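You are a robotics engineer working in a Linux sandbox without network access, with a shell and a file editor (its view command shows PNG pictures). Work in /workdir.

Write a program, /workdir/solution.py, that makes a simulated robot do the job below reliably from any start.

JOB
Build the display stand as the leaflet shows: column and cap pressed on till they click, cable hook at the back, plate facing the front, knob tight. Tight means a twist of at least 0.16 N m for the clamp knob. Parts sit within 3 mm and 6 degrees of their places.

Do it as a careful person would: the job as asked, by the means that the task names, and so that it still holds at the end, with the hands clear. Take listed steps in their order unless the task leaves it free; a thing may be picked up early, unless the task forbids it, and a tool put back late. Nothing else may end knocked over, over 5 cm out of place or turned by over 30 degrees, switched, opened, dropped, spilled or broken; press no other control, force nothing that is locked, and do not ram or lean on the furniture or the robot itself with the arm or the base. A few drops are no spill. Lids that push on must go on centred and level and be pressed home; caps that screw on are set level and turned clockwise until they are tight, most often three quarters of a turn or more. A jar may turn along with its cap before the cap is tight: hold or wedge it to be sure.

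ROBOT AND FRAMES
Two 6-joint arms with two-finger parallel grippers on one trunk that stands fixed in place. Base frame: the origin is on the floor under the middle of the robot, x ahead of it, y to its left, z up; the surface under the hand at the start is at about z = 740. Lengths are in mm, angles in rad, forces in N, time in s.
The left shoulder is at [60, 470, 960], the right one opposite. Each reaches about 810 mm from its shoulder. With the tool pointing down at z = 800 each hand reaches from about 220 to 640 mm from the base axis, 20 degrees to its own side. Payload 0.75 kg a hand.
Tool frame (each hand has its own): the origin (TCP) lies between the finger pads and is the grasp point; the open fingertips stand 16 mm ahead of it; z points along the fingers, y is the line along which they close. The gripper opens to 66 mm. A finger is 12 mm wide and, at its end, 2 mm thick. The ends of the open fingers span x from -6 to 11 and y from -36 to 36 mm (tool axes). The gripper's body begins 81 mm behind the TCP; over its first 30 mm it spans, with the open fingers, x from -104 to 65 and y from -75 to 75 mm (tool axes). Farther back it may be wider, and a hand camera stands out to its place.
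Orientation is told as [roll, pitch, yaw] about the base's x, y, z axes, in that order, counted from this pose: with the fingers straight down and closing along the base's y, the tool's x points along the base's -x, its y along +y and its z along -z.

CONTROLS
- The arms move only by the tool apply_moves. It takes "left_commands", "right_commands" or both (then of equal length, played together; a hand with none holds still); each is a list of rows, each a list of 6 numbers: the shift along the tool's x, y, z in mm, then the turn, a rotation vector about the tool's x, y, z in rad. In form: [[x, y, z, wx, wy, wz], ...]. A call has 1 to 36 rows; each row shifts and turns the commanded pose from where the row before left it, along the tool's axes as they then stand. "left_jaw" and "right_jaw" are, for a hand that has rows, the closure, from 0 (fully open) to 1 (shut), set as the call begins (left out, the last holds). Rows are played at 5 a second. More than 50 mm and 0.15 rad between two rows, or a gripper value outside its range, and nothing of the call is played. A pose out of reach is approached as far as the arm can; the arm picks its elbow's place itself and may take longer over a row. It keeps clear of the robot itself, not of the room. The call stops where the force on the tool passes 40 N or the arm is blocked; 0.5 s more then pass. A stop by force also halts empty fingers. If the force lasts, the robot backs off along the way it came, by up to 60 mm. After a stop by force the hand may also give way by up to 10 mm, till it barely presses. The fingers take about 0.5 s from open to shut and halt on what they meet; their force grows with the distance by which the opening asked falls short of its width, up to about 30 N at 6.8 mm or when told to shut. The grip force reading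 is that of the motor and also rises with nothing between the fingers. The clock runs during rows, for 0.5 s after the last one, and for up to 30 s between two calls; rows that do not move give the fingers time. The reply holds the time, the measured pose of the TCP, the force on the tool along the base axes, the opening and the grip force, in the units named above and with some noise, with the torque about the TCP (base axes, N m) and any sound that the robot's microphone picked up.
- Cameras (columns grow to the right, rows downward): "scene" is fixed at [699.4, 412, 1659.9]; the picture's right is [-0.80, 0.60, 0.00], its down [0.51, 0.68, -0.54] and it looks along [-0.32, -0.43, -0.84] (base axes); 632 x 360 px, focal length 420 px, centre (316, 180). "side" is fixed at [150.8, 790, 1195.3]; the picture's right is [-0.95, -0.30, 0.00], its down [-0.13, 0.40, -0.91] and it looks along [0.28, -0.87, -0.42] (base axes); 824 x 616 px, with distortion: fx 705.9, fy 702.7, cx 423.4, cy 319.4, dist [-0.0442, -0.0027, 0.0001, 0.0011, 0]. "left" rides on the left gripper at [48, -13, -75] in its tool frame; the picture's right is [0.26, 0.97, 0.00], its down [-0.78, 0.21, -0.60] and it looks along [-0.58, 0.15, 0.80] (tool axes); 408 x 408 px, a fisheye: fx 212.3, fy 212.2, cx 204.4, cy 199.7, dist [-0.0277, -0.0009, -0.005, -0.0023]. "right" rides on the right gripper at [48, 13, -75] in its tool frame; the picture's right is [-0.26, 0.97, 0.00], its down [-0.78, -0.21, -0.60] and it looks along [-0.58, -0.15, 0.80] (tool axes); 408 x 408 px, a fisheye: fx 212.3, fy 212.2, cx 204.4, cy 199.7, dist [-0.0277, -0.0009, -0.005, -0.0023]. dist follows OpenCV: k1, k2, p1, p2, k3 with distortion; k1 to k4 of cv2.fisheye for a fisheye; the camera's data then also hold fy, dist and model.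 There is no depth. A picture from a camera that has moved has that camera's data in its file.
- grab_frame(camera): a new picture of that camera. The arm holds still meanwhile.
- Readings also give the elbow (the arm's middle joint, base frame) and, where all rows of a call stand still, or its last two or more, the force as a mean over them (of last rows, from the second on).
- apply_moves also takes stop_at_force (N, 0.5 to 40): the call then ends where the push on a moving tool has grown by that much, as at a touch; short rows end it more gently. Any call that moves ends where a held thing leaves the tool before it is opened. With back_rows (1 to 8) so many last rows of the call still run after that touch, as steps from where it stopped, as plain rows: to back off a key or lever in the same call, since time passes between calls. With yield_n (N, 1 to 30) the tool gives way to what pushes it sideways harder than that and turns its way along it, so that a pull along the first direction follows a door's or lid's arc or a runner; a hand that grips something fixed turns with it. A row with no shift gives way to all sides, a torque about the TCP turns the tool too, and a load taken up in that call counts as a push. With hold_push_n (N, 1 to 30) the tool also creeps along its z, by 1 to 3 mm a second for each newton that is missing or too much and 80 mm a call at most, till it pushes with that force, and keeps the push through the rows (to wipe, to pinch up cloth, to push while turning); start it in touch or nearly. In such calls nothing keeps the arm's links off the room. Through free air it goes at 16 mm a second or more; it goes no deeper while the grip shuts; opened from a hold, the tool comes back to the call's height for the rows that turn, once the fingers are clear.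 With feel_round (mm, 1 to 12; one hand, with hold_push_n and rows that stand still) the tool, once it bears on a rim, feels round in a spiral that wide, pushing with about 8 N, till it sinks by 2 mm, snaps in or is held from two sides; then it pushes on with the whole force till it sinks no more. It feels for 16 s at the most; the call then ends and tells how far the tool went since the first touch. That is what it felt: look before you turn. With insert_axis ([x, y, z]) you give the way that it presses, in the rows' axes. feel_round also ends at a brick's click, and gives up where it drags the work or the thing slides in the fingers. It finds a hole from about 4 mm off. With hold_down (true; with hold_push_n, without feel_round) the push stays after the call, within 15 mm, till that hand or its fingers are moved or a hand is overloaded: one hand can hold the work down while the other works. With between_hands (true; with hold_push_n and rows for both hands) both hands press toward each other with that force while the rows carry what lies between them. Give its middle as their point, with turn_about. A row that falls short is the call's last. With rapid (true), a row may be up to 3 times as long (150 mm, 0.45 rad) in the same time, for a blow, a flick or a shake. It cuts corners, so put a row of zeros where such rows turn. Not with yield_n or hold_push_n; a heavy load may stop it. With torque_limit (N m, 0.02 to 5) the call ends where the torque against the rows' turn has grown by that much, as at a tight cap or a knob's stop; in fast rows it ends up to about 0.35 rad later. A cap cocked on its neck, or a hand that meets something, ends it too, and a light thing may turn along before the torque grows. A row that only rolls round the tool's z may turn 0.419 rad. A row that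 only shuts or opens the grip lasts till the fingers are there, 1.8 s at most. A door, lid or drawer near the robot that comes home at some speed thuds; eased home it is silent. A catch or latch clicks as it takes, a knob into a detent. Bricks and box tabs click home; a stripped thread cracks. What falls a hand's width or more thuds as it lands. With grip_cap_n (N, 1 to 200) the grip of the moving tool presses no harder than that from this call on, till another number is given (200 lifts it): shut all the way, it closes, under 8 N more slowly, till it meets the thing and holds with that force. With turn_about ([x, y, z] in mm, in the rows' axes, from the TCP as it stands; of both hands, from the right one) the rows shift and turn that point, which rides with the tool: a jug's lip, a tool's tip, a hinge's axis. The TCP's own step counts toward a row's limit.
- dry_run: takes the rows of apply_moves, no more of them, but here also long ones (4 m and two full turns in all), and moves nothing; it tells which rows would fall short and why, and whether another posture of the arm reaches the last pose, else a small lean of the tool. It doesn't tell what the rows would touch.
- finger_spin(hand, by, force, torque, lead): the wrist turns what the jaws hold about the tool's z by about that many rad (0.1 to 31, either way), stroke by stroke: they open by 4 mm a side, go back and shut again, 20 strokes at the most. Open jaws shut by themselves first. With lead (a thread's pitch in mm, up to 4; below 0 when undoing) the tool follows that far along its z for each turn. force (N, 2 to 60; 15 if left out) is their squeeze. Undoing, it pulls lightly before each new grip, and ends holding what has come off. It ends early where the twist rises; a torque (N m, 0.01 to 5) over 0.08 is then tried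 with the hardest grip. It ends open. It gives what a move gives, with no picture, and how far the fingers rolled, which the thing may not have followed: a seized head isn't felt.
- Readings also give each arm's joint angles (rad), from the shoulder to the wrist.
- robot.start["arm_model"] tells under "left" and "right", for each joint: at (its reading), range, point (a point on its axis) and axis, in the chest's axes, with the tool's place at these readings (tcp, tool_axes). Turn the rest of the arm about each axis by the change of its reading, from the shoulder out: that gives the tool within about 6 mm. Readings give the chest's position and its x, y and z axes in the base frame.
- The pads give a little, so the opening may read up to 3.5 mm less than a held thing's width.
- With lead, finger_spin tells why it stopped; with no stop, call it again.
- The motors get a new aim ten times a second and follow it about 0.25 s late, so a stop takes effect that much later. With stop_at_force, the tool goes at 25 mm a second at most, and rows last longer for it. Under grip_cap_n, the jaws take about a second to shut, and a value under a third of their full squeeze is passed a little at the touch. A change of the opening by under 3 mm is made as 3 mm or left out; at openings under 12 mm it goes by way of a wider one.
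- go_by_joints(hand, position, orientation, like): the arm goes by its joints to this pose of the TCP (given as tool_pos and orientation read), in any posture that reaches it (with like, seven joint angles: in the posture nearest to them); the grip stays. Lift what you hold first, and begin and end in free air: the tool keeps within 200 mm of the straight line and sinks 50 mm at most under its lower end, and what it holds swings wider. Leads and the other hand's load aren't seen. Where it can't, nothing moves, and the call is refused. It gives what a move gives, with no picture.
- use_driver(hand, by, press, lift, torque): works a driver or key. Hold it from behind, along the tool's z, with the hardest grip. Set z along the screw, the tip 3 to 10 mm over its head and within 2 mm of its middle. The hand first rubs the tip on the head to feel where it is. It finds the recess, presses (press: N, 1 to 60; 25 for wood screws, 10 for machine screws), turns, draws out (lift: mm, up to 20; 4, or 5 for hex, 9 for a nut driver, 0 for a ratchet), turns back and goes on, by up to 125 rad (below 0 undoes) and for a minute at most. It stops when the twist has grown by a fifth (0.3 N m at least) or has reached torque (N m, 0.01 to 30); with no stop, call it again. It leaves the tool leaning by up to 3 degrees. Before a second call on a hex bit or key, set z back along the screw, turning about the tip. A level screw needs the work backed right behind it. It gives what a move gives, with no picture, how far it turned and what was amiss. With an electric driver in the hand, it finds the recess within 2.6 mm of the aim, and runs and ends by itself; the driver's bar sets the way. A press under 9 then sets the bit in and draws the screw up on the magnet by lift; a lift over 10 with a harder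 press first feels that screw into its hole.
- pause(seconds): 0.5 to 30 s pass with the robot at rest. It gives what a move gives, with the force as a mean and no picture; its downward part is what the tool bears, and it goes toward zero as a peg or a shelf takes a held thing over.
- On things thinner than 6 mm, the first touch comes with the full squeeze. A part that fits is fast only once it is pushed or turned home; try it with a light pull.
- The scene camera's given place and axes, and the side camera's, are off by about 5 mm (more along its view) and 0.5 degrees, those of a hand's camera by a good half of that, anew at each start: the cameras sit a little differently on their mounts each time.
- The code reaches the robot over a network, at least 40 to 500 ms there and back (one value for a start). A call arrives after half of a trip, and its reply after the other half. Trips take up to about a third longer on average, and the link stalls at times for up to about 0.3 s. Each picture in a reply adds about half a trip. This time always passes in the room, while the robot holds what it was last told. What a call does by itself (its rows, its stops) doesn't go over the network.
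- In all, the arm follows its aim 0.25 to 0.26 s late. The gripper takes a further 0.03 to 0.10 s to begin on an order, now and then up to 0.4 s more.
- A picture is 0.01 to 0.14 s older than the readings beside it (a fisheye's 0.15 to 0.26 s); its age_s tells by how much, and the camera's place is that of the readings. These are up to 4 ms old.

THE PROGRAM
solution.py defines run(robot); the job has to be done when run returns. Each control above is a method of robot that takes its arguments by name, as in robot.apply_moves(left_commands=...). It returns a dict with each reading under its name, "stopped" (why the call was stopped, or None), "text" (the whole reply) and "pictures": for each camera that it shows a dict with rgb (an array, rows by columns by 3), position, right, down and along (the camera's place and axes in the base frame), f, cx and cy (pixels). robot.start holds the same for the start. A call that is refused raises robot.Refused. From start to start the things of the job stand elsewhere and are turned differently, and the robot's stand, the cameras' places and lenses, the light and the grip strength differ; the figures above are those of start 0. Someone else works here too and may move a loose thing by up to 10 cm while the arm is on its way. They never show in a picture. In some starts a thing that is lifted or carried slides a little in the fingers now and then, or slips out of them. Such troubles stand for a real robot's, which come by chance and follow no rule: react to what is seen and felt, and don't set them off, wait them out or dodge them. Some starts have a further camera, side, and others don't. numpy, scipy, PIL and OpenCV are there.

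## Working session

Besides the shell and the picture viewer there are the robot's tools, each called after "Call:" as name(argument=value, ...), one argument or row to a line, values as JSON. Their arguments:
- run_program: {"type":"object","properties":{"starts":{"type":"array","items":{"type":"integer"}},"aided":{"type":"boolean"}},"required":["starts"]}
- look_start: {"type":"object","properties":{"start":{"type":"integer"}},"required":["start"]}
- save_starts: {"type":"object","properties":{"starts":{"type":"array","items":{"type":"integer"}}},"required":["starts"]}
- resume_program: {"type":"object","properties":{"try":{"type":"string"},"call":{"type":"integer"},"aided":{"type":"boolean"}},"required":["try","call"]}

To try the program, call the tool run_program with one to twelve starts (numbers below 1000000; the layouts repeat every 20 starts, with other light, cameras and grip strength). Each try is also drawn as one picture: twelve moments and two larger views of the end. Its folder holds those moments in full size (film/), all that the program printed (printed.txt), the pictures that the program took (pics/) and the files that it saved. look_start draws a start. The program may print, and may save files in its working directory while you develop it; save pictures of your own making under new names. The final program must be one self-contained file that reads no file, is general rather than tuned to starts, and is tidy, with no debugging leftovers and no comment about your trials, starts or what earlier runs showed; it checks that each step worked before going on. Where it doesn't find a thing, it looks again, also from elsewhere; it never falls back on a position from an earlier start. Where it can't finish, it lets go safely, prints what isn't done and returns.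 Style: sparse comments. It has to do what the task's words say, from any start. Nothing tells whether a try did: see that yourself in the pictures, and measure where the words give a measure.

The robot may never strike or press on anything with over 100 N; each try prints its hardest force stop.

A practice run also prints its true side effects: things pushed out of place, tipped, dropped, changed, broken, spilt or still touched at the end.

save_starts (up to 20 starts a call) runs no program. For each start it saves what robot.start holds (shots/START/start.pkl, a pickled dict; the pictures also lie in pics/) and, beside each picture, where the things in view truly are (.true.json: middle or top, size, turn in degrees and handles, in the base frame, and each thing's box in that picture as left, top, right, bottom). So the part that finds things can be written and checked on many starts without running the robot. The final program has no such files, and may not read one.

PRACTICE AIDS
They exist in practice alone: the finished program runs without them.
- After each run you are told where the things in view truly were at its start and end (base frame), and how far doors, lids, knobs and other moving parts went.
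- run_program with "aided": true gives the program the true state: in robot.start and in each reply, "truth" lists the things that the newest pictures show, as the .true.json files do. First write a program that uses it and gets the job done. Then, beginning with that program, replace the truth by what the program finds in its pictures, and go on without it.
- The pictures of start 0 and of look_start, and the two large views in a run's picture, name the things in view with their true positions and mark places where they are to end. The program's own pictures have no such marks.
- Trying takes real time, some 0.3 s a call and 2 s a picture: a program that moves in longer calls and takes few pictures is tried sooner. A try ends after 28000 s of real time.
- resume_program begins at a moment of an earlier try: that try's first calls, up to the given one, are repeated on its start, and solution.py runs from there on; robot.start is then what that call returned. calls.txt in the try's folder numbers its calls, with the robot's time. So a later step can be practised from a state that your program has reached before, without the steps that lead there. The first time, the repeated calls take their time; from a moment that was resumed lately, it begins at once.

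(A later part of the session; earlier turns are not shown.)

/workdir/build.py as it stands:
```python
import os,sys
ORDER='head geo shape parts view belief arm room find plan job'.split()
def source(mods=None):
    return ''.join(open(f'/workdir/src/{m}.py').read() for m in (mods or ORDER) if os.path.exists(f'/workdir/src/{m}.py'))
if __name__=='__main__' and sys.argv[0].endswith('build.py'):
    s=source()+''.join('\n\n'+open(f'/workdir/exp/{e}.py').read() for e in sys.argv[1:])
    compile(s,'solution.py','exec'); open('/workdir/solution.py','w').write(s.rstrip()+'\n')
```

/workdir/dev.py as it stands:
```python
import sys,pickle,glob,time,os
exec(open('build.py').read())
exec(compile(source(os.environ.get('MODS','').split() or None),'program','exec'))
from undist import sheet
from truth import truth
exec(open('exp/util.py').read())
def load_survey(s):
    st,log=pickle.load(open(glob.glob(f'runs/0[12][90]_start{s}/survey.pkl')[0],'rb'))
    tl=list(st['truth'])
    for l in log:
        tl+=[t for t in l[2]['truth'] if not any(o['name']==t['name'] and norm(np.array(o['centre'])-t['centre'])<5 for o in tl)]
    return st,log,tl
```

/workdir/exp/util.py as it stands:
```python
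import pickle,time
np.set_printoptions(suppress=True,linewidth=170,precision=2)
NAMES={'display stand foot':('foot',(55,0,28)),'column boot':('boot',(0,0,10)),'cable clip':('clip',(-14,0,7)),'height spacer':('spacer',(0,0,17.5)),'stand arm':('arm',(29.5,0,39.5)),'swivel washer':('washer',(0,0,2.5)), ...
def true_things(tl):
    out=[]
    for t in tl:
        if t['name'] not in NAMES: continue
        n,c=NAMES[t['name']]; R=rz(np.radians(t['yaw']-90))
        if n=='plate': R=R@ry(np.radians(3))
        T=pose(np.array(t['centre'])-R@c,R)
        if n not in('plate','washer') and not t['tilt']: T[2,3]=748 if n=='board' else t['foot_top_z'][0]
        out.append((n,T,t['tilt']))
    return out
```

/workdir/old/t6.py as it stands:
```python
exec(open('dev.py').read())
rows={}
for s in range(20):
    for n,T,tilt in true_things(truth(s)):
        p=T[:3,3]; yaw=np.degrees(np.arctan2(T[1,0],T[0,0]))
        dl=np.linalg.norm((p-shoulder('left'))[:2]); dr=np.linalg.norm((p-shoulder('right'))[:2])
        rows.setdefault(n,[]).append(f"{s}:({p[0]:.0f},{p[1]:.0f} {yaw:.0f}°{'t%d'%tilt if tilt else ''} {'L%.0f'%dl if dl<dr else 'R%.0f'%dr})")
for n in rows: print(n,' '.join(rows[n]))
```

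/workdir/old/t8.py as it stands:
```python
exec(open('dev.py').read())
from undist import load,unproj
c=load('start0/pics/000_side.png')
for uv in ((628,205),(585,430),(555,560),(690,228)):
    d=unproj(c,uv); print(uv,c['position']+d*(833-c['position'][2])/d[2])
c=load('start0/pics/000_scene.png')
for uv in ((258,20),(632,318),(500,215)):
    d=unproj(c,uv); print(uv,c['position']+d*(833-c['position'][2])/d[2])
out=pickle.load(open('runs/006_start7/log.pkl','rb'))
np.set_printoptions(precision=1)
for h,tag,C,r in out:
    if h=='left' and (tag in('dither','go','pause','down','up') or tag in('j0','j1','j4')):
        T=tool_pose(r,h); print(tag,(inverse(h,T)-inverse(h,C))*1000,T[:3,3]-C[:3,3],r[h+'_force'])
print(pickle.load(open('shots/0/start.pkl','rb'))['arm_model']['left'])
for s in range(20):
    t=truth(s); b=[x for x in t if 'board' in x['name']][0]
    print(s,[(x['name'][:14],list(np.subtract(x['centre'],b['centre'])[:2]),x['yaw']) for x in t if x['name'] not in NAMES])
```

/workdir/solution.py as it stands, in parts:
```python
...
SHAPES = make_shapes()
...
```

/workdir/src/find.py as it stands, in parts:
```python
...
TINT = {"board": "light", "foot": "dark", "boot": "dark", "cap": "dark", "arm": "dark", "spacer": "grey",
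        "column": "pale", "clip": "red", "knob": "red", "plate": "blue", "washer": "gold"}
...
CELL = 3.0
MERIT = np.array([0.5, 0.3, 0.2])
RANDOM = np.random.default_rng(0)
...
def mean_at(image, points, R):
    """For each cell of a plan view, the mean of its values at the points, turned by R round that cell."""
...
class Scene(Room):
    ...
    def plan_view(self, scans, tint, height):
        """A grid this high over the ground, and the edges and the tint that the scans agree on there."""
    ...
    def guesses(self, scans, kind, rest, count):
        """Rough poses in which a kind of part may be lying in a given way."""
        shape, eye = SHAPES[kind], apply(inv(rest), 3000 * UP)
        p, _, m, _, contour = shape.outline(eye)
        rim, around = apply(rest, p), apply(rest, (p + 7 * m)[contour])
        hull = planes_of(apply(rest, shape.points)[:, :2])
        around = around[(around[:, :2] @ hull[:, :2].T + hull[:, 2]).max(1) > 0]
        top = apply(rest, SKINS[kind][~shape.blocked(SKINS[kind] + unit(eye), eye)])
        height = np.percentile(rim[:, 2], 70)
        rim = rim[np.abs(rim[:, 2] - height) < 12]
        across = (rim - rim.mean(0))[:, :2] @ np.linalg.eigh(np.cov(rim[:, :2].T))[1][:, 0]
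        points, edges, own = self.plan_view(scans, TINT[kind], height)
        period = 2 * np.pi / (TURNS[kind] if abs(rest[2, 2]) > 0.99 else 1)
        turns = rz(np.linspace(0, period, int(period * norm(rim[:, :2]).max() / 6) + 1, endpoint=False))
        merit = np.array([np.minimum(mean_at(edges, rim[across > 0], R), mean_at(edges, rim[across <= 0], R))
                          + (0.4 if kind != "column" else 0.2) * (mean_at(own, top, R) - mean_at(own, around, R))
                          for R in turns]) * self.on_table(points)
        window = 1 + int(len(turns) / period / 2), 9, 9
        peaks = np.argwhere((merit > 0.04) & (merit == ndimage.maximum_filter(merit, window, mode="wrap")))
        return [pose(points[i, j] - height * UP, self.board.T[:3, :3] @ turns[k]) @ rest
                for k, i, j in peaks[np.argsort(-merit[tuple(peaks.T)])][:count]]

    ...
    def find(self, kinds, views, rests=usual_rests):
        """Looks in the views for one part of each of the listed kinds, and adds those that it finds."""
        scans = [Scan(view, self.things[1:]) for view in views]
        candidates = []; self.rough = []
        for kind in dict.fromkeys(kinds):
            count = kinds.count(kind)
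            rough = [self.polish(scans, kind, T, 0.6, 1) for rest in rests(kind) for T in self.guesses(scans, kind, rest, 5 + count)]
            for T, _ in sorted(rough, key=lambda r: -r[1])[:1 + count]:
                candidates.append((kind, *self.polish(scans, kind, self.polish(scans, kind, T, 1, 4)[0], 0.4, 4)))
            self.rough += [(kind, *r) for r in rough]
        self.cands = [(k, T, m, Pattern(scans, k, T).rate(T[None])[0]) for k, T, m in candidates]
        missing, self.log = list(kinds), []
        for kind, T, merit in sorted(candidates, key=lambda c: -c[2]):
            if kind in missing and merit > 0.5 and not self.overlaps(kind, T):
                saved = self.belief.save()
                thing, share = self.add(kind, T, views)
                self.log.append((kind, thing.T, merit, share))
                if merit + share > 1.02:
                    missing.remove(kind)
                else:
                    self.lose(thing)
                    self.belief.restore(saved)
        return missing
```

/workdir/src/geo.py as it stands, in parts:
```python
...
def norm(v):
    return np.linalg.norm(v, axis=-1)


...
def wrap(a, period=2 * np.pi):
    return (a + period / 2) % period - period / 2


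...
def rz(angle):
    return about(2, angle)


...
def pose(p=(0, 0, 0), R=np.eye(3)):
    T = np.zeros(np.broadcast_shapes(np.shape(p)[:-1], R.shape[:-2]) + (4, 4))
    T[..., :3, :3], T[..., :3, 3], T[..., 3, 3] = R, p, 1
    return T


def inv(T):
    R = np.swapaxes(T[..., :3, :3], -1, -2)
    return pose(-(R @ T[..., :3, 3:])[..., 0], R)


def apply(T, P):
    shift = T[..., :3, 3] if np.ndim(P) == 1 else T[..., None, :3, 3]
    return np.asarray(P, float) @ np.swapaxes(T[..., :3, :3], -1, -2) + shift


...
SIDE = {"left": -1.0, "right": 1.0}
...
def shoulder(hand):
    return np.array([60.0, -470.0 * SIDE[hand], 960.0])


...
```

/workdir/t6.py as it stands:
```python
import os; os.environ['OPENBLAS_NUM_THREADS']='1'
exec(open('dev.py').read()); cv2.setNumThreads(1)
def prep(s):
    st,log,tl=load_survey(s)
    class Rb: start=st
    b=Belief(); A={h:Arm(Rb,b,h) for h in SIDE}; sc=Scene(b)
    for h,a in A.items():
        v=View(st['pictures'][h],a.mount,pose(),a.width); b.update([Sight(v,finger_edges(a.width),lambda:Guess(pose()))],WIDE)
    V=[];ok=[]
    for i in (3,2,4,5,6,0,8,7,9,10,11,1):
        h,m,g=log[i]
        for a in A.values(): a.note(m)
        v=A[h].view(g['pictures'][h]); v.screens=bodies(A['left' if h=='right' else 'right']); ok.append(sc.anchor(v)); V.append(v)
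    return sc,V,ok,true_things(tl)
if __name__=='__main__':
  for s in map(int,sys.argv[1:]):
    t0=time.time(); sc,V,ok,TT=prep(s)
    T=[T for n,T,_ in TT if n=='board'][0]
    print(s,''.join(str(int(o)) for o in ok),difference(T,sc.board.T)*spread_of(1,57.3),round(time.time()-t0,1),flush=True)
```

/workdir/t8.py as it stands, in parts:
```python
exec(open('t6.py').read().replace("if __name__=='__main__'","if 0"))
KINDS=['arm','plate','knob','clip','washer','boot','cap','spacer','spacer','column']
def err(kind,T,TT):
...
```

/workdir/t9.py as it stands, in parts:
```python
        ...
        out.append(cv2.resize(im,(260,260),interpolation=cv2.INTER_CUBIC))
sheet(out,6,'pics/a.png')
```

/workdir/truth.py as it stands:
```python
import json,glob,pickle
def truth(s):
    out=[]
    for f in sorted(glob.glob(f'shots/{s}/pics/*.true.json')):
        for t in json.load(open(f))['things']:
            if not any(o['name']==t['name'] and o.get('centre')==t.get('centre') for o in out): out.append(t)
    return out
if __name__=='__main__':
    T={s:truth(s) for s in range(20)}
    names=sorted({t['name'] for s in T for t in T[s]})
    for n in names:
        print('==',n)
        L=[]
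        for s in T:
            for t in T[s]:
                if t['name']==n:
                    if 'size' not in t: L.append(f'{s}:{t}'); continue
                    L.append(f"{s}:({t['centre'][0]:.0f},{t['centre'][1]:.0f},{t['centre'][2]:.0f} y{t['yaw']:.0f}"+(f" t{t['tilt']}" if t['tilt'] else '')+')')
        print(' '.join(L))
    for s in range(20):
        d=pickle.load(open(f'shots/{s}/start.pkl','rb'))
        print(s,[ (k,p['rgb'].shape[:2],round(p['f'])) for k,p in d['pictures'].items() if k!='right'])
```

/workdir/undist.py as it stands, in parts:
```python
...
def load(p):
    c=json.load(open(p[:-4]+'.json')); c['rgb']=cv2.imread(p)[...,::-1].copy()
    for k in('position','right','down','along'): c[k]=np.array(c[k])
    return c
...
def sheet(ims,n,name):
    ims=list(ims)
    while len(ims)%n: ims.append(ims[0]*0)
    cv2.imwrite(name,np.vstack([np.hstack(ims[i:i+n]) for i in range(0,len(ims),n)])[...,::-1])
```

```bash
cd /workdir && python3 - <<'EOF'
s=open('src/find.py').read()
s=s.replace('''        points, edges, own = self.plan_view(scans, TINT[kind], height)
''','''        tint, weight = TINT[kind], 0.2 if kind == "column" else 0.4
        if kind == "column" and height > 100:
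            tint, top = "dark", 0.6 * top
        points, edges, own = self.plan_view(scans, tint, height)
''').replace('(0.4 if kind != "column" else 0.2) * (mean_at(own, top, R) - mean_at(own, around, R))','weight * (mean_at(own, top, R) - (1 + (tint == "gold")) * mean_at(own, around, R))')
s=s.replace("MERIT = np.array([0.5, 0.3, 0.2])","MERIT = np.array([0.6, 0.2, 0.2])").replace("merit > 0.5 and","merit > 0.47 and").replace("> 1.02","> 1.0")
open('src/find.py','w').write(s)
s=open('t8.py').read()
s=s.replace("'clip','washer','boot','cap',","'clip','boot','cap','washer',").replace(":7]",":6]").replace("[7:","[6:")
open('t8.py','w').write(s)
EOF
(python3 t8.py 30 31 32 33 34 35 36 37 38 39 > /tmp/a.txt &  python3 t8.py 20 21 22 23 24 25 26 27 28 29 > /tmp/b.txt; wait); cat /tmp/a.txt /tmp/b.txt | grep -v rough | cut -c1-260| sed 's/.*\(washer\)/\1/' | paste - -; cat /tmp/a.txt /tmp/b.txt | grep rough | awk '{print $3,$8}'
```

```text
== 30 3.8 39.4 missing []	washer:0.65/0.58[!4,t0,4] column:0.61/0.67
== 31 3.6 38.1 missing []	washer:0.67/0.62 column:0.60/0.69
== 32 3.6 38.3 missing []	washer:0.60/0.56 column:0.53/0.54
== 33 3.8 37.8 missing []	washer:0.55/0.51[!5,t0,5]
== 34 3.6 36.6 missing []	washer:0.59/0.54[!3,t0,-2]
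== 35 3.1 34.8 missing []	washer:0.64/0.59 column:0.59/0.67
== 36 3.2 32.6 missing []	washer:0.67/0.67 column:0.63/0.69
== 37 3.3 32.9 missing []	washer:0.62/0.53 column:0.61/0.54[!2,t90,30]
== 38 3.0 32.6 missing []	washer:0.61/0.54
== 39 2.2 31.1 missing []	washer:0.59/0.52[!5,t0,-5] column:0.57/0.57[!3,t0,1]
== 20 3.9 39.5 missing []	washer:0.63/0.60
== 21 3.9 38.4 missing []	washer:0.63/0.58[!3,t0,1] column:0.62/0.66
== 22 4.0 38.6 missing []	washer:0.65/0.61 column:0.49/0.58[!1,t90,22]
== 23 3.9 38.5 missing []	washer:0.66/0.60 spacer:0.65/0.66 column:0.54/0.52
== 24 3.6 36.1 missing []	washer:0.66/0.64 column:0.64/0.71
== 25 3.4 35.5 missing []	washer:0.68/0.62[!4,t0,1]
== 26 3.3 33.5 missing []	washer:0.68/0.64 spacer:0.65/0.62 column:0.61/0.61
== 27 3.4 32.9 missing []	washer:0.66/0.57 column:0.58/0.58
== 28 3.6 31.9 missing []	washer:0.66/0.62 column:0.60/0.61
== 29 3.3 33.5 missing []	washer:0.66/0.61 column:0.63/0.71
column:0.54*,0.10,0.21,0.06,0.24,0.09,0.29,0.27,0.34,0.34,0.30,0.26 washer:0.61*,0.39,0.38,0.40,0.25,0.31
column:0.55*,0.15,0.13,0.19,0.16,0.04,0.30,0.26,0.27,0.31,0.25,0.30 washer:0.65*,0.37,0.40,0.38,0.37,0.36
column:0.51*,0.13,0.19,0.25,0.20,0.23,0.23,0.27,0.22,0.27,0.25,0.30 washer:0.59*,0.37,0.37,0.34,0.36,0.30
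column:0.57*,0.16,0.11,0.10,0.26,0.14,0.36,0.36,0.33,0.23,0.29,0.29 washer:0.52*,0.34,0.35,0.35,0.43,0.24
column:0.28,0.18,0.17,0.30,0.20,0.17,0.25,0.31,0.55,0.31,0.23,0.34 washer:0.57*,0.36,0.37,0.41,0.23,0.23
column:0.56*,0.05,0.14,0.15,0.20,0.14,0.29,0.37,0.33,0.30,0.27,0.27 washer:0.63*,0.36,0.36,0.35,0.35,0.36
column:0.57*,0.16,0.14,0.24,0.19,0.15,0.35,0.33,0.35,0.29,0.25,0.29 washer:0.65*,0.37,0.38,0.38,0.42,0.35
column:0.05,0.27,0.05,0.15,0.14,0.23,0.57*,0.43*,0.29,0.33,0.25,0.29 washer:0.60*,0.33,0.35,0.37,0.37,0.29
column:0.05,0.25,0.05,0.21,0.27,0.15,0.59*,0.44,0.50*,0.46*,0.29,0.30 washer:0.59*,0.36,0.34,0.34,0.36,0.36
column:0.51*,0.26,0.26,0.31,0.18,0.20,0.28,0.36,0.33,0.33,0.31,0.28 washer:0.56*,0.38,0.37,0.38,0.36,0.42
column:0.62*,0.17,0.10,0.07,0.31,0.15,0.36,0.45,0.39,0.41,0.20,0.32 washer:0.60*,0.30,0.40,0.39,0.40,0.32
column:0.58*,0.24,0.16,0.28,0.07,0.15,0.31,0.32,0.28,0.28,0.27,0.45 washer:0.61*,0.32,0.38,0.39,0.32,0.38
column:0.20,0.21,0.11,0.16,0.19,0.17,0.41*,0.43*,0.29,0.23,0.31,0.25 washer:0.64*,0.36,0.36,0.27,0.38,0.32
column:0.24,0.15,0.23,0.06,0.30,0.13,0.49*,0.52*,0.29,0.34,0.35,0.29 washer:0.61*,0.32,0.40,0.29,0.33,0.38
column:0.61*,0.30,0.29,0.25,0.16,0.22,0.44,0.34,0.49,0.22,0.43,0.35 washer:0.65*,0.30,0.33,0.40,0.39,0.34
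column:0.14,0.25,0.22,0.20,0.22,0.10,0.46,0.55*,0.27,0.31,0.41,0.33 washer:0.43,0.31,0.65*,0.33,0.31,0.31
column:0.57*,0.17,0.18,0.11,0.12,0.11,0.29,0.44,0.35,0.29,0.32,0.44 washer:0.65*,0.33,0.39,0.31,0.37,0.34
column:0.56*,0.17,0.26,0.20,0.19,0.20,0.23,0.29,0.24,0.24,0.28,0.23 washer:0.65*,0.38,0.37,0.36,0.41,0.34
column:0.16,0.20,0.12,0.18,0.31,0.05,0.51*,0.46*,0.30,0.30,0.28,0.25 washer:0.65*,0.37,0.38,0.28,0.39,0.41
column:0.59*,0.22,0.18,0.17,0.15,0.17,0.29,0.28,0.19,0.31,0.29,0.31 washer:0.64*,0.31,0.29,0.30,0.39,0.30
```

```bash
cd /workdir
cat > t10.py <<'EOF'
exec(open('t6.py').read().replace("if __name__=='__main__'","if 0"))
KINDS=['arm','plate','knob','clip','boot','cap','washer','spacer','spacer','column']
for s in map(int,sys.argv[1:]):
    sc,V,ok,TT=prep(s); V=[v for v,o in zip(V,ok) if o]
    for K in (['foot'],KINDS[:6],KINDS[6:]): assert not sc.find(K,V)
    pickle.dump([(t.kind,t.T) for t in sc.things],open(f'lay/{s%20}.pkl','wb'))
EOF
mkdir -p lay; (python3 t10.py 30 31 32 33 34 35 36 37 38 39 &  python3 t10.py 20 21 22 23 24 25 26 27 28 29; wait)
cat > t11.py <<'EOF'
exec(open('dev.py').read())
COL=dict(board=(230,225,200),foot=(70,70,80),column=(170,170,170),boot=(0,0,0),clip=(220,30,30),spacer=(110,110,110),arm=(40,20,60),washer=(200,160,0),plate=(40,80,220),cap=(0,90,90),knob=(255,0,100))
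def px(P): return np.c_[190-P[:,1]*0.33,270-P[:,0]*0.33]
def draw(L,text='',extra=()):
    im=np.full((270,380,3),(120,170,140),np.uint8)
    for k,T in L:
        for c in SHAPES[k].corners: cv2.fillConvexPoly(im,cv2.convexHull((px(apply(T,c))*16).astype(np.int32)),COL[k],cv2.LINE_AA,4)
        if k=='foot': cv2.circle(im,tuple(px(apply(T,[[70,0,0]]))[0].astype(int)),2,(255,255,0),-1);cv2.circle(im,tuple(px(T[None,:3,3])[0].astype(int)),4,(255,255,255),-1)
    for k,T in extra:
        cv2.polylines(im,[cv2.convexHull((px(apply(T,SHAPES[k].points))*16).astype(np.int32))],True,(255,0,255),1,cv2.LINE_AA,4)
    for h in SIDE:
        for r in (550,700): cv2.circle(im,tuple(px(shoulder(h)[None])[0].astype(int)),int(r*.33),(255,255,255) if r==550 else (255,200,0),1,cv2.LINE_AA)
    cv2.putText(im,text,(3,14),0,0.45,(0,0,0),1); return im
if __name__=='__main__':
  out=[]
  for s in range(20):
    L=pickle.load(open(f'lay/{s}.pkl','rb')); F=dict(L)['foot']; d=lambda p,h:int(norm((apply(F,p)-shoulder(h))[:2]))
    out.append(draw(L,f"{s} stub L{d([0,0,0],'left')} R{d([0,0,0],'right')} stud L{d([70,0,0],'left')} R{d([70,0,0],'right')}"))
  sheet(out,4,'pics/a.png')
EOF
python3 t11.py
```

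```text
(no output)
```

View /workdir/pics/a.png

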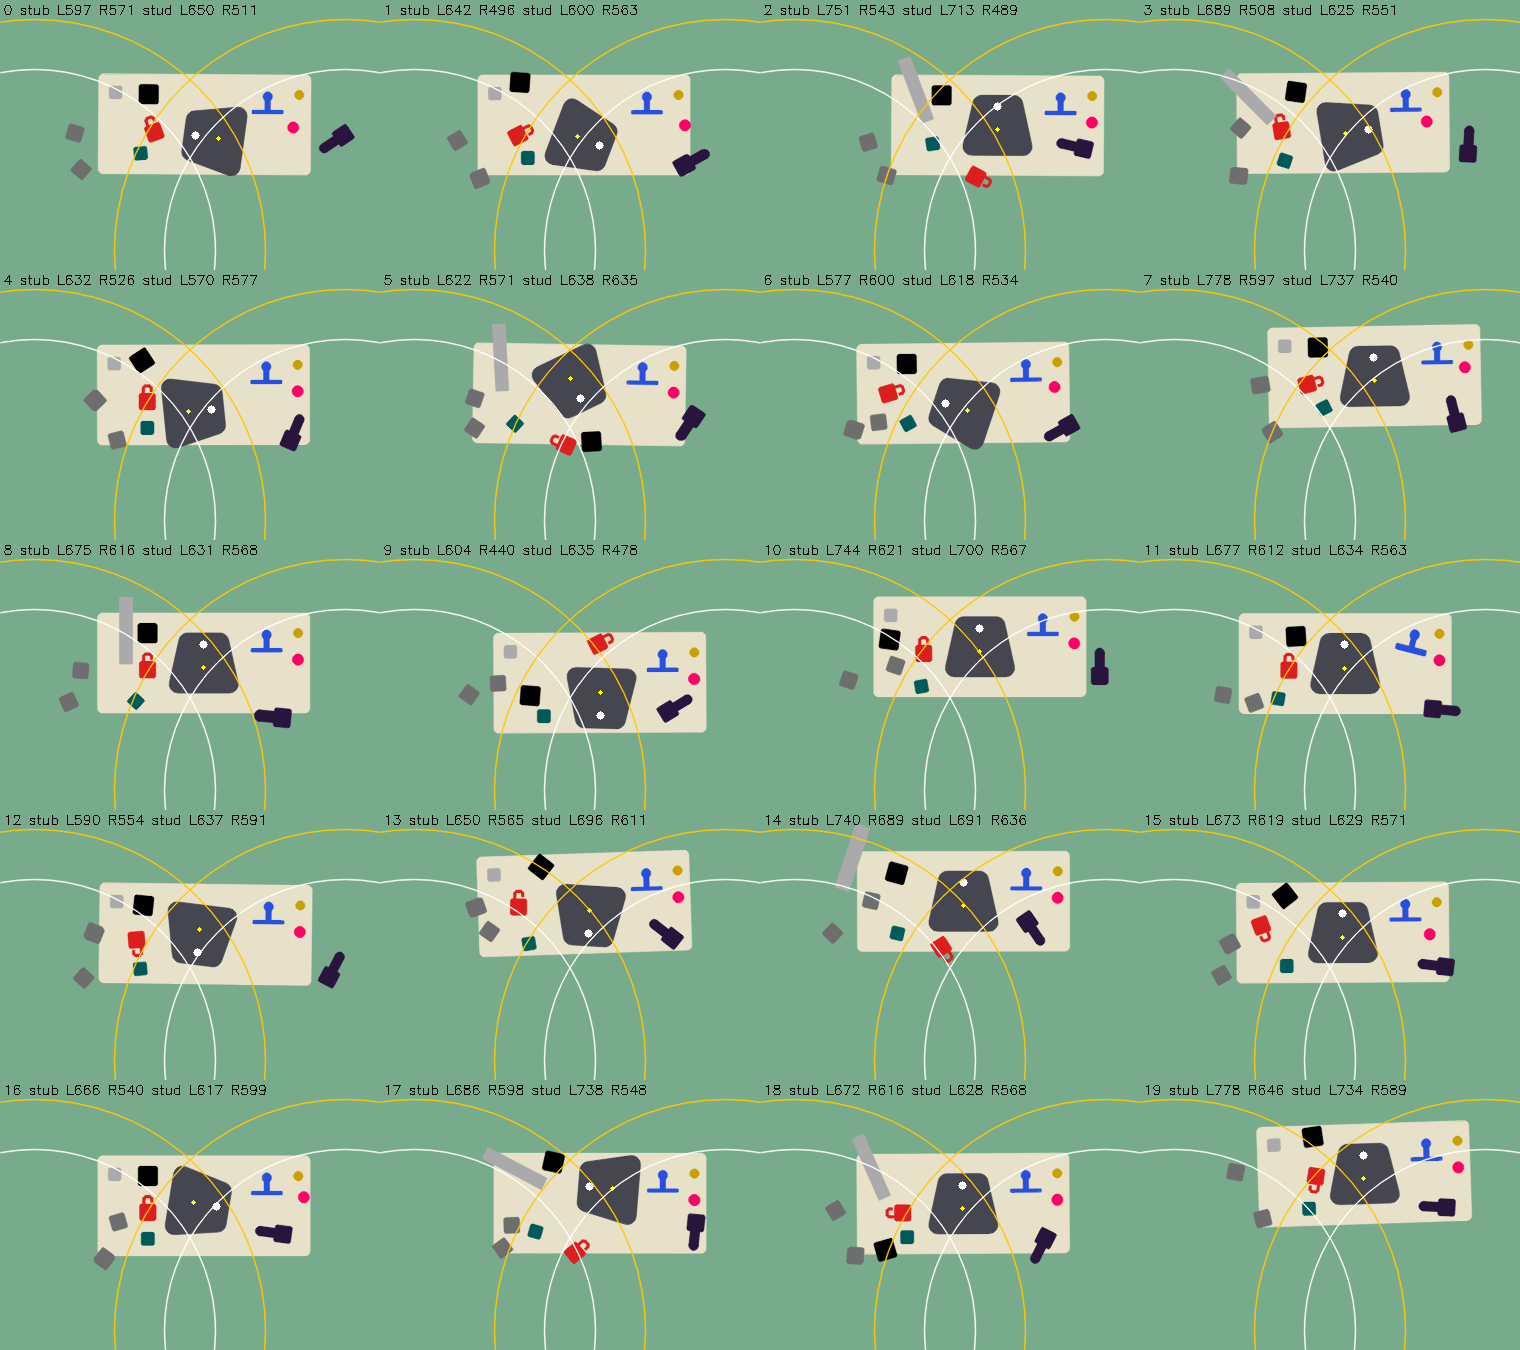

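```bash
cd /workdir && cat > t12.py <<'EOF'
exec(open('dev.py').read())
D={}
for s in range(20):
    T=truth(s); b=[t for t in T if 'board' in t['name'] and 'cream' in t['name']][0]
    B=pose(b['centre'],rz(np.radians(b['yaw']-90)))
    for t in T:
        if t['name'] in NAMES or 'size' not in t: continue
        D.setdefault(t['name'],[]).append(np.r_[apply(inv(B),np.array(t['centre'],float))[:2],t['centre'][2],t['size'],wrap(t['yaw']-b['yaw'],360)])
for n,v in D.items():
    v=np.array(v); print(f'{n:34s}',len(v),v.min(0).round(),v.max(0).round())
print({t['name'] for t in T if 'size' not in t})
EOF
python3 t12.py; ls runs/013_start0 | head -30; head -c 1500 runs/013_start0/calls.txt; tail -3 runs/013_start0/calls.txt | cut -c1-200
```

```text
display stand leaflet              14 [-274.  -48.  873.  420.  193.  265.   -1.] [-266.   66.  873.  420.  193.  265.    1.]
set()
calls.txt
ck_0023_surveyed.pkl
ck_0072_column.pkl
ck_0117_boot.pkl
ck_0157_clip.pkl
ck_0205_spacer.pkl
ck_0242_spacer2.pkl
ck_0291_arm.pkl
ck_0335_washer.pkl
ck_0374_hover.pkl
film
film.png
pics
printed.txt
solution.py
v001_survey.jpg
v002_survey.jpg
v003_survey.jpg
v004_survey.jpg
v005_survey.jpg
v006_survey.jpg
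v007_survey.jpg
v008_survey.jpg
v009_survey.jpg
v010_survey.jpg
v011_pre.jpg
v012_pre.jpg
v013_held.jpg
v014_lifted.jpg
v015_hover.jpg
1 2.3 s apply_moves
2 2.4 s grab_frame
3 3.2 s grab_frame
4 7.2 s apply_moves
5 7.4 s grab_frame
6 11.6 s apply_moves
7 11.8 s grab_frame
8 15.4 s apply_moves
9 15.6 s grab_frame
10 19.6 s apply_moves
11 19.8 s grab_frame
12 22.6 s apply_moves
13 22.7 s grab_frame
14 23.5 s grab_frame
15 27.6 s apply_moves
16 27.8 s grab_frame
17 32.1 s apply_moves
18 32.3 s grab_frame
19 36.0 s apply_moves
20 36.1 s grab_frame
21 40.2 s apply_moves
22 40.4 s grab_frame
23 43.6 s apply_moves
24 48.7 s apply_moves
25 48.9 s grab_frame
26 50.9 s apply_moves
27 52.1 s apply_moves
28 53.4 s apply_moves
29 54.7 s apply_moves
30 54.9 s grab_frame
31 57.5 s apply_moves
32 58.8 s apply_moves
33 60.3 s apply_moves
34 61.5 s apply_moves
35 62.9 s apply_moves
36 64.2 s apply_moves
37 65.7 s apply_moves
38 65.9 s grab_frame
39 68.5 s apply_moves
40 68.7 s grab_frame
41 73.8 s apply_moves
42 73.9 s grab_frame
43 76.2 s apply_moves
44 77.5 s apply_moves
45 78.8 s apply_moves
46 80.1 s apply_moves
47 81.4 s apply_moves
48 82.6 s apply_moves
49 82.8 s grab_frame
50 84.8 s apply_moves
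51 86.1 s apply_moves
52 87.4 s apply_moves
53 88.7 s apply_moves
54 90.0 s apply_moves
55 91.3 s apply_moves
56 91.5 s grab_frame
57 93.5 s apply_moves
58 94.8 s apply_moves
59 96.1 s apply_moves
60 97.3 s apply_moves
61 98.6 s apply_moves
62 99.9 s apply_moves
63 101.6 s apply_moves
64 103.5 s apply_moves
65 104.8 s apply_moves
66 106.1 s apply_moves
67 107.4 s apply_moves
68 108.7 s apply_moves
69 110.6 s apply_moves
70 112.2372 586.7 s apply_moves
373 587.9 s apply_moves
374 589.2 s apply_moves
```

View /workdir/start0/pics/000_side.png

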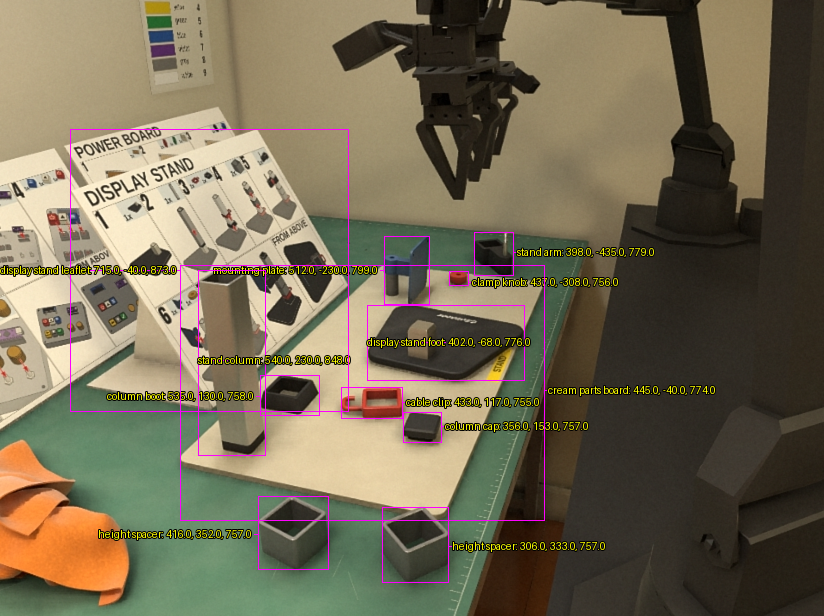

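```bash
cd /workdir && grep -vE '^(survey|hover|lifted|held|done|pre)' runs/013_start0/printed.txt | cut -c1-170 | sed -n '8,75p'; echo; grep -vE '^(survey|hover|lifted|held|done|pre)' runs/015_start0/printed.txt | cut -c1-230; ls runs; tail -32 runs/018*/printed.txt | cut -c1-200
```

```text
right offsets [-0.18  0.15  0.19 -0.48  1.17 -1.07] [0.77 0.71 0.8  0.   0.   0.  ]
choose column 127 147 0.12174304838287628 tilt 22.5 [  1.06  -0.   160.39]
settle 0.7385238028445104 [ 0.25 -0.61  0.68]
grip 35.5 30.2 [ 1.03 -0.1   0.14]
 in hand [-1.99  0.3   0.68  0.09  0.51 -1.  ]
 in hand [-2.91  0.54  0.88  0.15  0.84 -1.27] 35.5
  err 2.334049102364355 [ 1.47 -0.48 48.5  -0.06 -0.57 -0.01] [0.69 0.56 0.81 0.3  0.3  0.45]
  err 3.628604268183422 [ 2.15 -0.77 40.36  0.28 -0.41  0.11] [0.57 0.49 0.69 0.24 0.23 0.34]
  err 1.6164476102679115 [-0.16  1.17 42.78  0.15 -0.22 -0.08] [0.51 0.44 0.62 0.21 0.21 0.29]
peck [ 1.35  0.45 31.78  0.2  -0.23  0.21] [-2.5  2.6 -5.3] 35.5
down [-0.94 -0.37  1.33  0.2   0.16  0.3 ] [ 3.7 -5.1  2.5] 35.5
   >> apply_moves heard: snap
choose boot 25 16 0.4166090156532728 tilt 22.5 [ 1.06 -0.   21.39]
settle 0.9538273111181965 [-0.85  0.04  0.88]
grip 53.5 30.1 [ 1.5  -1.   -0.09]
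 in hand [-0.38 -0.12  0.49 -0.26 -0.18 -0.19]
 in hand [-0.56 -0.15  1.06 -0.26  0.88 -0.18] 53.5
  err 1.7772215984486317 [ -0.32  -1.63 208.94  -0.25  -0.47   0.05] [0.63 0.67 0.56 0.37 0.31 0.33]
  err 1.1802308374053019 [  0.32  -0.97 205.15  -0.34  -0.59   0.05] [0.56 0.62 0.49 0.28 0.24 0.25]
  err 1.7536896419165517 [  0.86  -1.44 201.91  -0.22  -0.26   0.39] [0.52 0.6  0.46 0.25 0.21 0.22]
peck [  0.46   0.12 192.33  -0.16  -0.14   0.18] [-0.8  1.2 -1.3] 53.5
down [  0.25  -0.34 116.7   -0.04  -0.22   0.22] [-0.2 -0.1 -2.6] 53.5
   >> apply_moves heard: thud
choose clip 21 8 0.6841802828900261 tilt 22.5 [-1.06  0.   19.89]
settle 0.7701436654149407 [0.56 0.46 0.49]
grip 45.8 30.0 [ 0.58 -0.48  0.5 ]
 in hand [-0.14  0.    0.16 -0.4   0.56 -0.49]
 in hand [-0.25  0.17  0.84 -0.21 -0.4  -0.17] 45.8
  err 0.6508503483774616 [ -0.4   -0.52 190.72  -0.47   0.41   0.19] [0.56 0.57 0.54 0.39 0.31 0.3 ]
  err 1.5348837466550962 [  0.6    1.35 184.4    0.12  -0.21   0.12] [0.5  0.53 0.48 0.3  0.24 0.23]
  err 1.0187400710805141 [ -1.11   0.01 183.08  -0.3    0.54   0.16] [0.45 0.49 0.43 0.25 0.2  0.2 ]
peck [ -0.23   0.49 173.74   0.33  -0.06   0.02] [ 0.5 -0.4 -0.4] 45.8
down [-0.27 -0.08 99.62 -0.14  0.16 -0.11] [-1.4  2.  -1.7] 45.8
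   >> apply_moves heard: thud
choose spacer 34 29 0.35066643316252555 tilt 29.999999999999993 [-2.4   0.   31.16]
settle 0.47949122984852266 [ 0.27 -0.39  0.04]
grip 43.9 30.1 [-0.61  0.63  0.29]
 in hand [-0.35 -0.07  0.42 -0.24  0.03 -0.04]
 in hand [ 0.37  0.18  0.4   0.19  0.01 -0.07] 43.9
  err 4.681680974663646 [ -4.3    2.04 175.25   0.07   0.48   0.5 ] [0.58 0.54 0.56 0.39 0.33 0.42]
  err 0.9848717724859828 [ -0.     0.93 170.63   0.13  -0.04   0.21] [0.53 0.51 0.51 0.3  0.25 0.32]
  err 1.146581307432258 [ -1.25  -0.29 169.21  -0.44   0.4   -0.16] [0.49 0.48 0.46 0.26 0.22 0.27]
peck [  0.49   0.19 159.89   0.03  -0.3    0.  ] [ 2.7 -2.9  0.9] 43.9
down [ 1.09  0.09 90.01  0.21 -0.62  0.44] [ 2.1 -2.6 -0.5] 43.9
choose spacer 33 29 0.38568094179677403 tilt 29.999999999999993 [ 2.4  -0.   31.16]
settle 0.8140988942602961 [-0.32  0.71  0.49]
grip 43.9 29.9 [ 0.45  0.45 -0.13]
 in hand [-0.9  -0.18  0.44 -0.09  0.95 -0.  ]
 in hand [-0.95 -0.24  0.43 -0.13  1.11  0.1 ] 43.9
  err 5.040556563681599 [  0.95   0.93 131.42   1.09  -1.32  -0.56] [0.58 0.53 0.54 0.39 0.36 0.46]
  err 0.19577736915868763 [ -0.01   0.18 135.28   0.25  -0.25  -0.04] [0.49 0.45 0.47 0.29 0.27 0.35]
  err 1.3558162900498465 [  0.84   0.74 132.38   0.29  -0.27   0.02] [0.48 0.46 0.45 0.25 0.23 0.3 ]
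peck [  0.17   0.32 124.83  -0.05   0.15   0.07] [-1.9  1.2 -1.8] 43.9
down [ 0.39  0.11 48.69  0.14 -0.06  0.41] [ 1.9 -2.3 -2.7] 43.9
choose arm 34 24 0.1457237377744477 tilt 14.999999999999982 [37.69  0.   30.44]
settle 2.263820337929581 [-1.13 -1.96  0.27]
grip 25.4 30.0 [-0.12 -0.22  0.03]
 in hand [-1.25  0.23  0.98  0.29  0.57 -0.18]
 in hand [-1.16  0.45  1.14  0.36  0.73 -0.42] 25.4
  err 3.3539882999857205 [  2.66   1.87 106.07   0.37  -0.81  -0.72] [0.74 0.62 0.68 0.29 0.3  0.35]
  err 1.5658858973163794 [  0.78   1.25 100.62   0.42  -0.55  -0.38] [0.64 0.55 0.6  0.23 0.23 0.27]
  err 0.6610431496746263 [-0.13 -0.01 97.88 -0.01 -0.15 -0.05] [0.59 0.51 0.55 0.2  0.2  0.23]
peck [ 0.59 -0.43 84.32  0.05 -0.26 -0.22] [-0.2 -0.1 -4.5] 25.4
down [-0.29 -0.18  1.01  0.01 -0.1  -0.05] [1.6 0.4 1.4] 25.4
choose washer 125 111 0.24864367614344218 tilt 0.0 [-2.9  -0.78 13.  ]
settle 0.7370356224286818 [ 0.05 -0.69  0.52]
grip 24.0 30.2 [ 1.41  0.63 -0.34]
 in hand [-0.15  0.33  0.08  0.61 -0.86  0.94]

   >> apply_moves the right tool went since the first touch: [-1.5, -2.9, -22.3]
   >> apply_moves stopped in row 2 (right hand): it sank and bears again, or is held from two sides; the commanded pose is now the measured one
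felt [ 0.91 -0.51 16.82  0.54  0.13  0.03] [0.38 0.21 3.57] 25.4
felt foot:0.93/227 boot:0.65/16 clip:0.62/13 arm:0.65/96 washer:0.56/26 plate:0.68/249 column:0.76/211 board:0.92/181
(70.2,0.1,36.2 y0.6 t0.1)
choose cap 39 16 0.4631216569249644 tilt 22.5 [-1.06  0.   22.39]
settle 0.3916387485550375 [-0.35 -0.17  0.03]
grip 36.0 29.7 [ 0.31 -0.33 -0.2 ]
 in hand [-0.58 -0.13 -0.19 -0.38 -0.02 -0.49]
 in hand [-0.6  -0.27 -0.13 -0.81 -0.04 -0.82] 36.0
  err 0.5714624157535471 [ 0.47  0.28 16.19 -0.29  0.35 -0.26] [0.62 0.52 0.58 0.77 0.67 0.72]
  err 1.3469435728785686 [ 0.32  1.01 11.65  0.53 -0.12  0.05] [0.53 0.44 0.49 0.6  0.53 0.56]
  err 2.6552212551043235 [ 1.84  1.54 11.24  0.62 -0.37 -0.04] [0.49 0.41 0.45 0.53 0.47 0.48]
   >> apply_moves the left tool went since the first touch: [-1.9, 2.7, -5.5]
   >> apply_moves stopped in row 2 (left hand): it sank and bears again, or is held from two sides; the commanded pose is now the measured one
felt [-0.41  0.15  0.14  1.08 -1.11  0.46] [-0.12  1.06  5.61] 36.0
felt foot:0.92/103 boot:0.74/50 clip:0.72/82 spacer:0.58/57 spacer:0.45/37 arm:0.53/214 plate:0.76/65 column:0.88/108 cap:0.63/74 board:0.94/196
   >> apply_moves heard: snap
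(0.0,0.0,206.0 y0.4 t0.1)
choose knob 22 22 0.047413461641115505 tilt 0.0 [ 1.5  2.6 22. ]
settle 1.5009944366520533 [ 0.6  -0.85 -2.16]
grip 28.8 30.1 [-0.4  -0.51 -0.07]
 in hand [ 0.5   0.56 -2.01 -0.47 -0.09  0.14]
 in hand [ 0.51  0.74 -2.14 -0.6   0.09  0.15] 28.8
  err 2.8329445543016836 [ 1.52 -2.03 23.22 -0.57 -0.47 -0.26] [0.5  0.5  0.75 0.93 0.95 2.42]
  err 1.3412305297363198 [ 1.02 -0.53 17.21 -0.36 -0.48 -0.29] [0.43 0.44 0.65 0.76 0.78 2.42]
  err 1.8584268655092986 [-0.54 -1.56 17.06 -0.31 -0.58 -0.  ] [0.4  0.41 0.59 0.66 0.67 2.42]
   >> apply_moves the right tool went since the first touch: [-0.6, -1.4, -4.8]
   >> apply_moves stopped in row 2 (right hand): it sank and bears again, or is held from two sides; the commanded pose is now the measured one
felt [ 0.63 -0.63  7.89 -0.05  0.26 -0.49] [0.38 0.05 5.59] 28.8
knob foot:0.89/114 boot:0.68/30 clip:0.63/46 spacer:0.43/34 spacer:0.36/15 arm:0.56/105 washer:0.50/34 plate:0.25/384! column:0.78/41 knob:0.75/88 cap:0.61/22 board:0.93/295
002_start2
003_start0
004_start0
004_start10
004_start16
004_start4
004_start7
005_start7
006_start7
007_start0
008_start2
009_start0
010_start15
011_start0
012_start0
013_start0
014_start0
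015_start0
016_start0
017_start0
018_start0
019_start20
019_start21
019_start22
019_start23
019_start24
019_start25
019_start26
019_start27
019_start28
019_start29
020_start30
020_start31
020_start32
020_start33
020_start34
020_start35
020_start36
020_start37
020_start38
020_start39
  4 2.4 2.395 [0.23, -0.02, 0.07] [-1.7 -0.8  0.1] 29.3 28.8
   true [(' foot', [402.0, -68.0, 776.0], -7.0, 0), ('plate', [397.0, -100.0, 919.0], -11.0, 3), (' knob', [400.0, -83.0, 943.0], 22.0, 0)]
39.8
  5 -1.2 -1.203 [0.0, 0.07, 0.09] [-1.4 -1.6  0.8] 28.8 28.8
  5 0 -0.003 [0.01, 0.1, 0.01] [-0.1  0.5 -0.3] 28.8 28.8
  5 1.2 1.196 [0.2, 0.06, 0.05] [ 1.4  1.4 -1. ] 28.8 28.8
  5 2.4 2.393 [0.11, 0.04, 0.07] [3.6 5.3 0.2] 28.8 28.8
   true [(' foot', [402.0, -68.0, 776.0], -7.0, 0), ('plate', [397.0, -100.0, 919.0], -13.0, 3), (' knob', [400.0, -83.0, 942.0], 112.0, 0)]
39.8
  6 -1.2 -1.208 [-0.03, 0.06, 0.06] [-1.5 -2.9  0.2] 29.0 29.0
  6 0 -0.005 [0.1, 0.12, 0.06] [-1.5 -2.2 -0.9] 29.0 28.8
  6 1.2 1.197 [0.23, 0.11, 0.08] [-3.  -3.7  1.4] 29.0 28.8
  6 2.4 2.396 [-0.01, 0.02, -0.03] [-0.6  0.8  0.1] 29.0 28.8
   true [(' foot', [402.0, -68.0, 776.0], -7.0, 0), ('plate', [396.0, -99.0, 919.0], -16.0, 2), (' knob', [400.0, -83.0, 941.0], -158.0, 0)]
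39.8
  7 -1.2 -1.203 [-0.03, 0.12, 0.02] [ 1.3 -0.2  0.4] 29.0 29.0
   >> apply_moves stopped in row 8 (right hand): the torque grew by the amount asked; the commanded pose is now the measured one
  7 0 -0.216 [0.08, -0.04, -0.15] [ 0.3 -0.2 -0.7] 29.0 28.6
   true [(' foot', [402.0, -68.0, 776.0], -7.0, 0), ('plate', [397.0, -99.0, 918.0], -18.0, 2), (' knob', [401.0, -83.0, 940.0], 84.0, 0)]
 more -0.093 [-0.07, 0.11, 0.32] [0.9 0.6 2.1] 28.6
   true [(' foot', [402.0, -68.0, 776.0], -7.0, 0), ('plate', [394.0, -99.0, 918.0], -20.0, 1), (' knob', [400.0, -83.0, 940.0], 77.0, 0)]
 more 0.016 [-0.11, 0.06, 0.57] [0.6 0.9 2.9] 29.0
   true [(' foot', [402.0, -68.0, 776.0], -7.0, 0), ('plate', [394.0, -99.0, 918.0], -21.0, 1), (' knob', [399.0, -82.0, 940.0], 77.0, 0)]
 more 0.124 [0.07, -0.02, 0.58] [-3.5 -5.   0.3] 29.8
   true [(' foot', [402.0, -68.0, 776.0], -7.0, 0), ('plate', [394.0, -99.0, 919.0], -21.0, 1), (' knob', [399.0, -82.0, 941.0], 77.0, 0)]
 more 0.236 [0.01, 0.0, 0.51] [-4.6 -6.1  0.3] 30.2
   true [(' foot', [402.0, -68.0, 776.0], -7.0, 0), ('plate', [394.0, -99.0, 919.0], -21.0, 1), (' knob', [399.0, -82.0, 941.0], 77.0, 0)]
 more 0.358 [0.05, 0.15, 0.11] [-5.  -5.9 -1. ] 29.0
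   true [(' foot', [402.0, -68.0, 776.0], -7.0, 0), ('plate', [397.0, -99.0, 919.0], -19.0, 1), (' knob', [402.0, -82.0, 941.0], 79.0, 0)]
 more 0.473 [0.03, 0.0, 0.32] [-4.9 -5.9  1.2] 28.1
   true [(' foot', [402.0, -67.0, 776.0], -7.0, 0), ('plate', [398.0, -99.0, 919.0], -19.0, 1), (' knob', [403.0, -82.0, 941.0], 79.0, 1)]
   true [(' foot', [402.0, -67.0, 776.0], -7.0, 0), ('plate', [396.0, -100.0, 916.0], -19.0, 3), (' knob', [401.0, -85.0, 939.0], 79.0, 2)]
```

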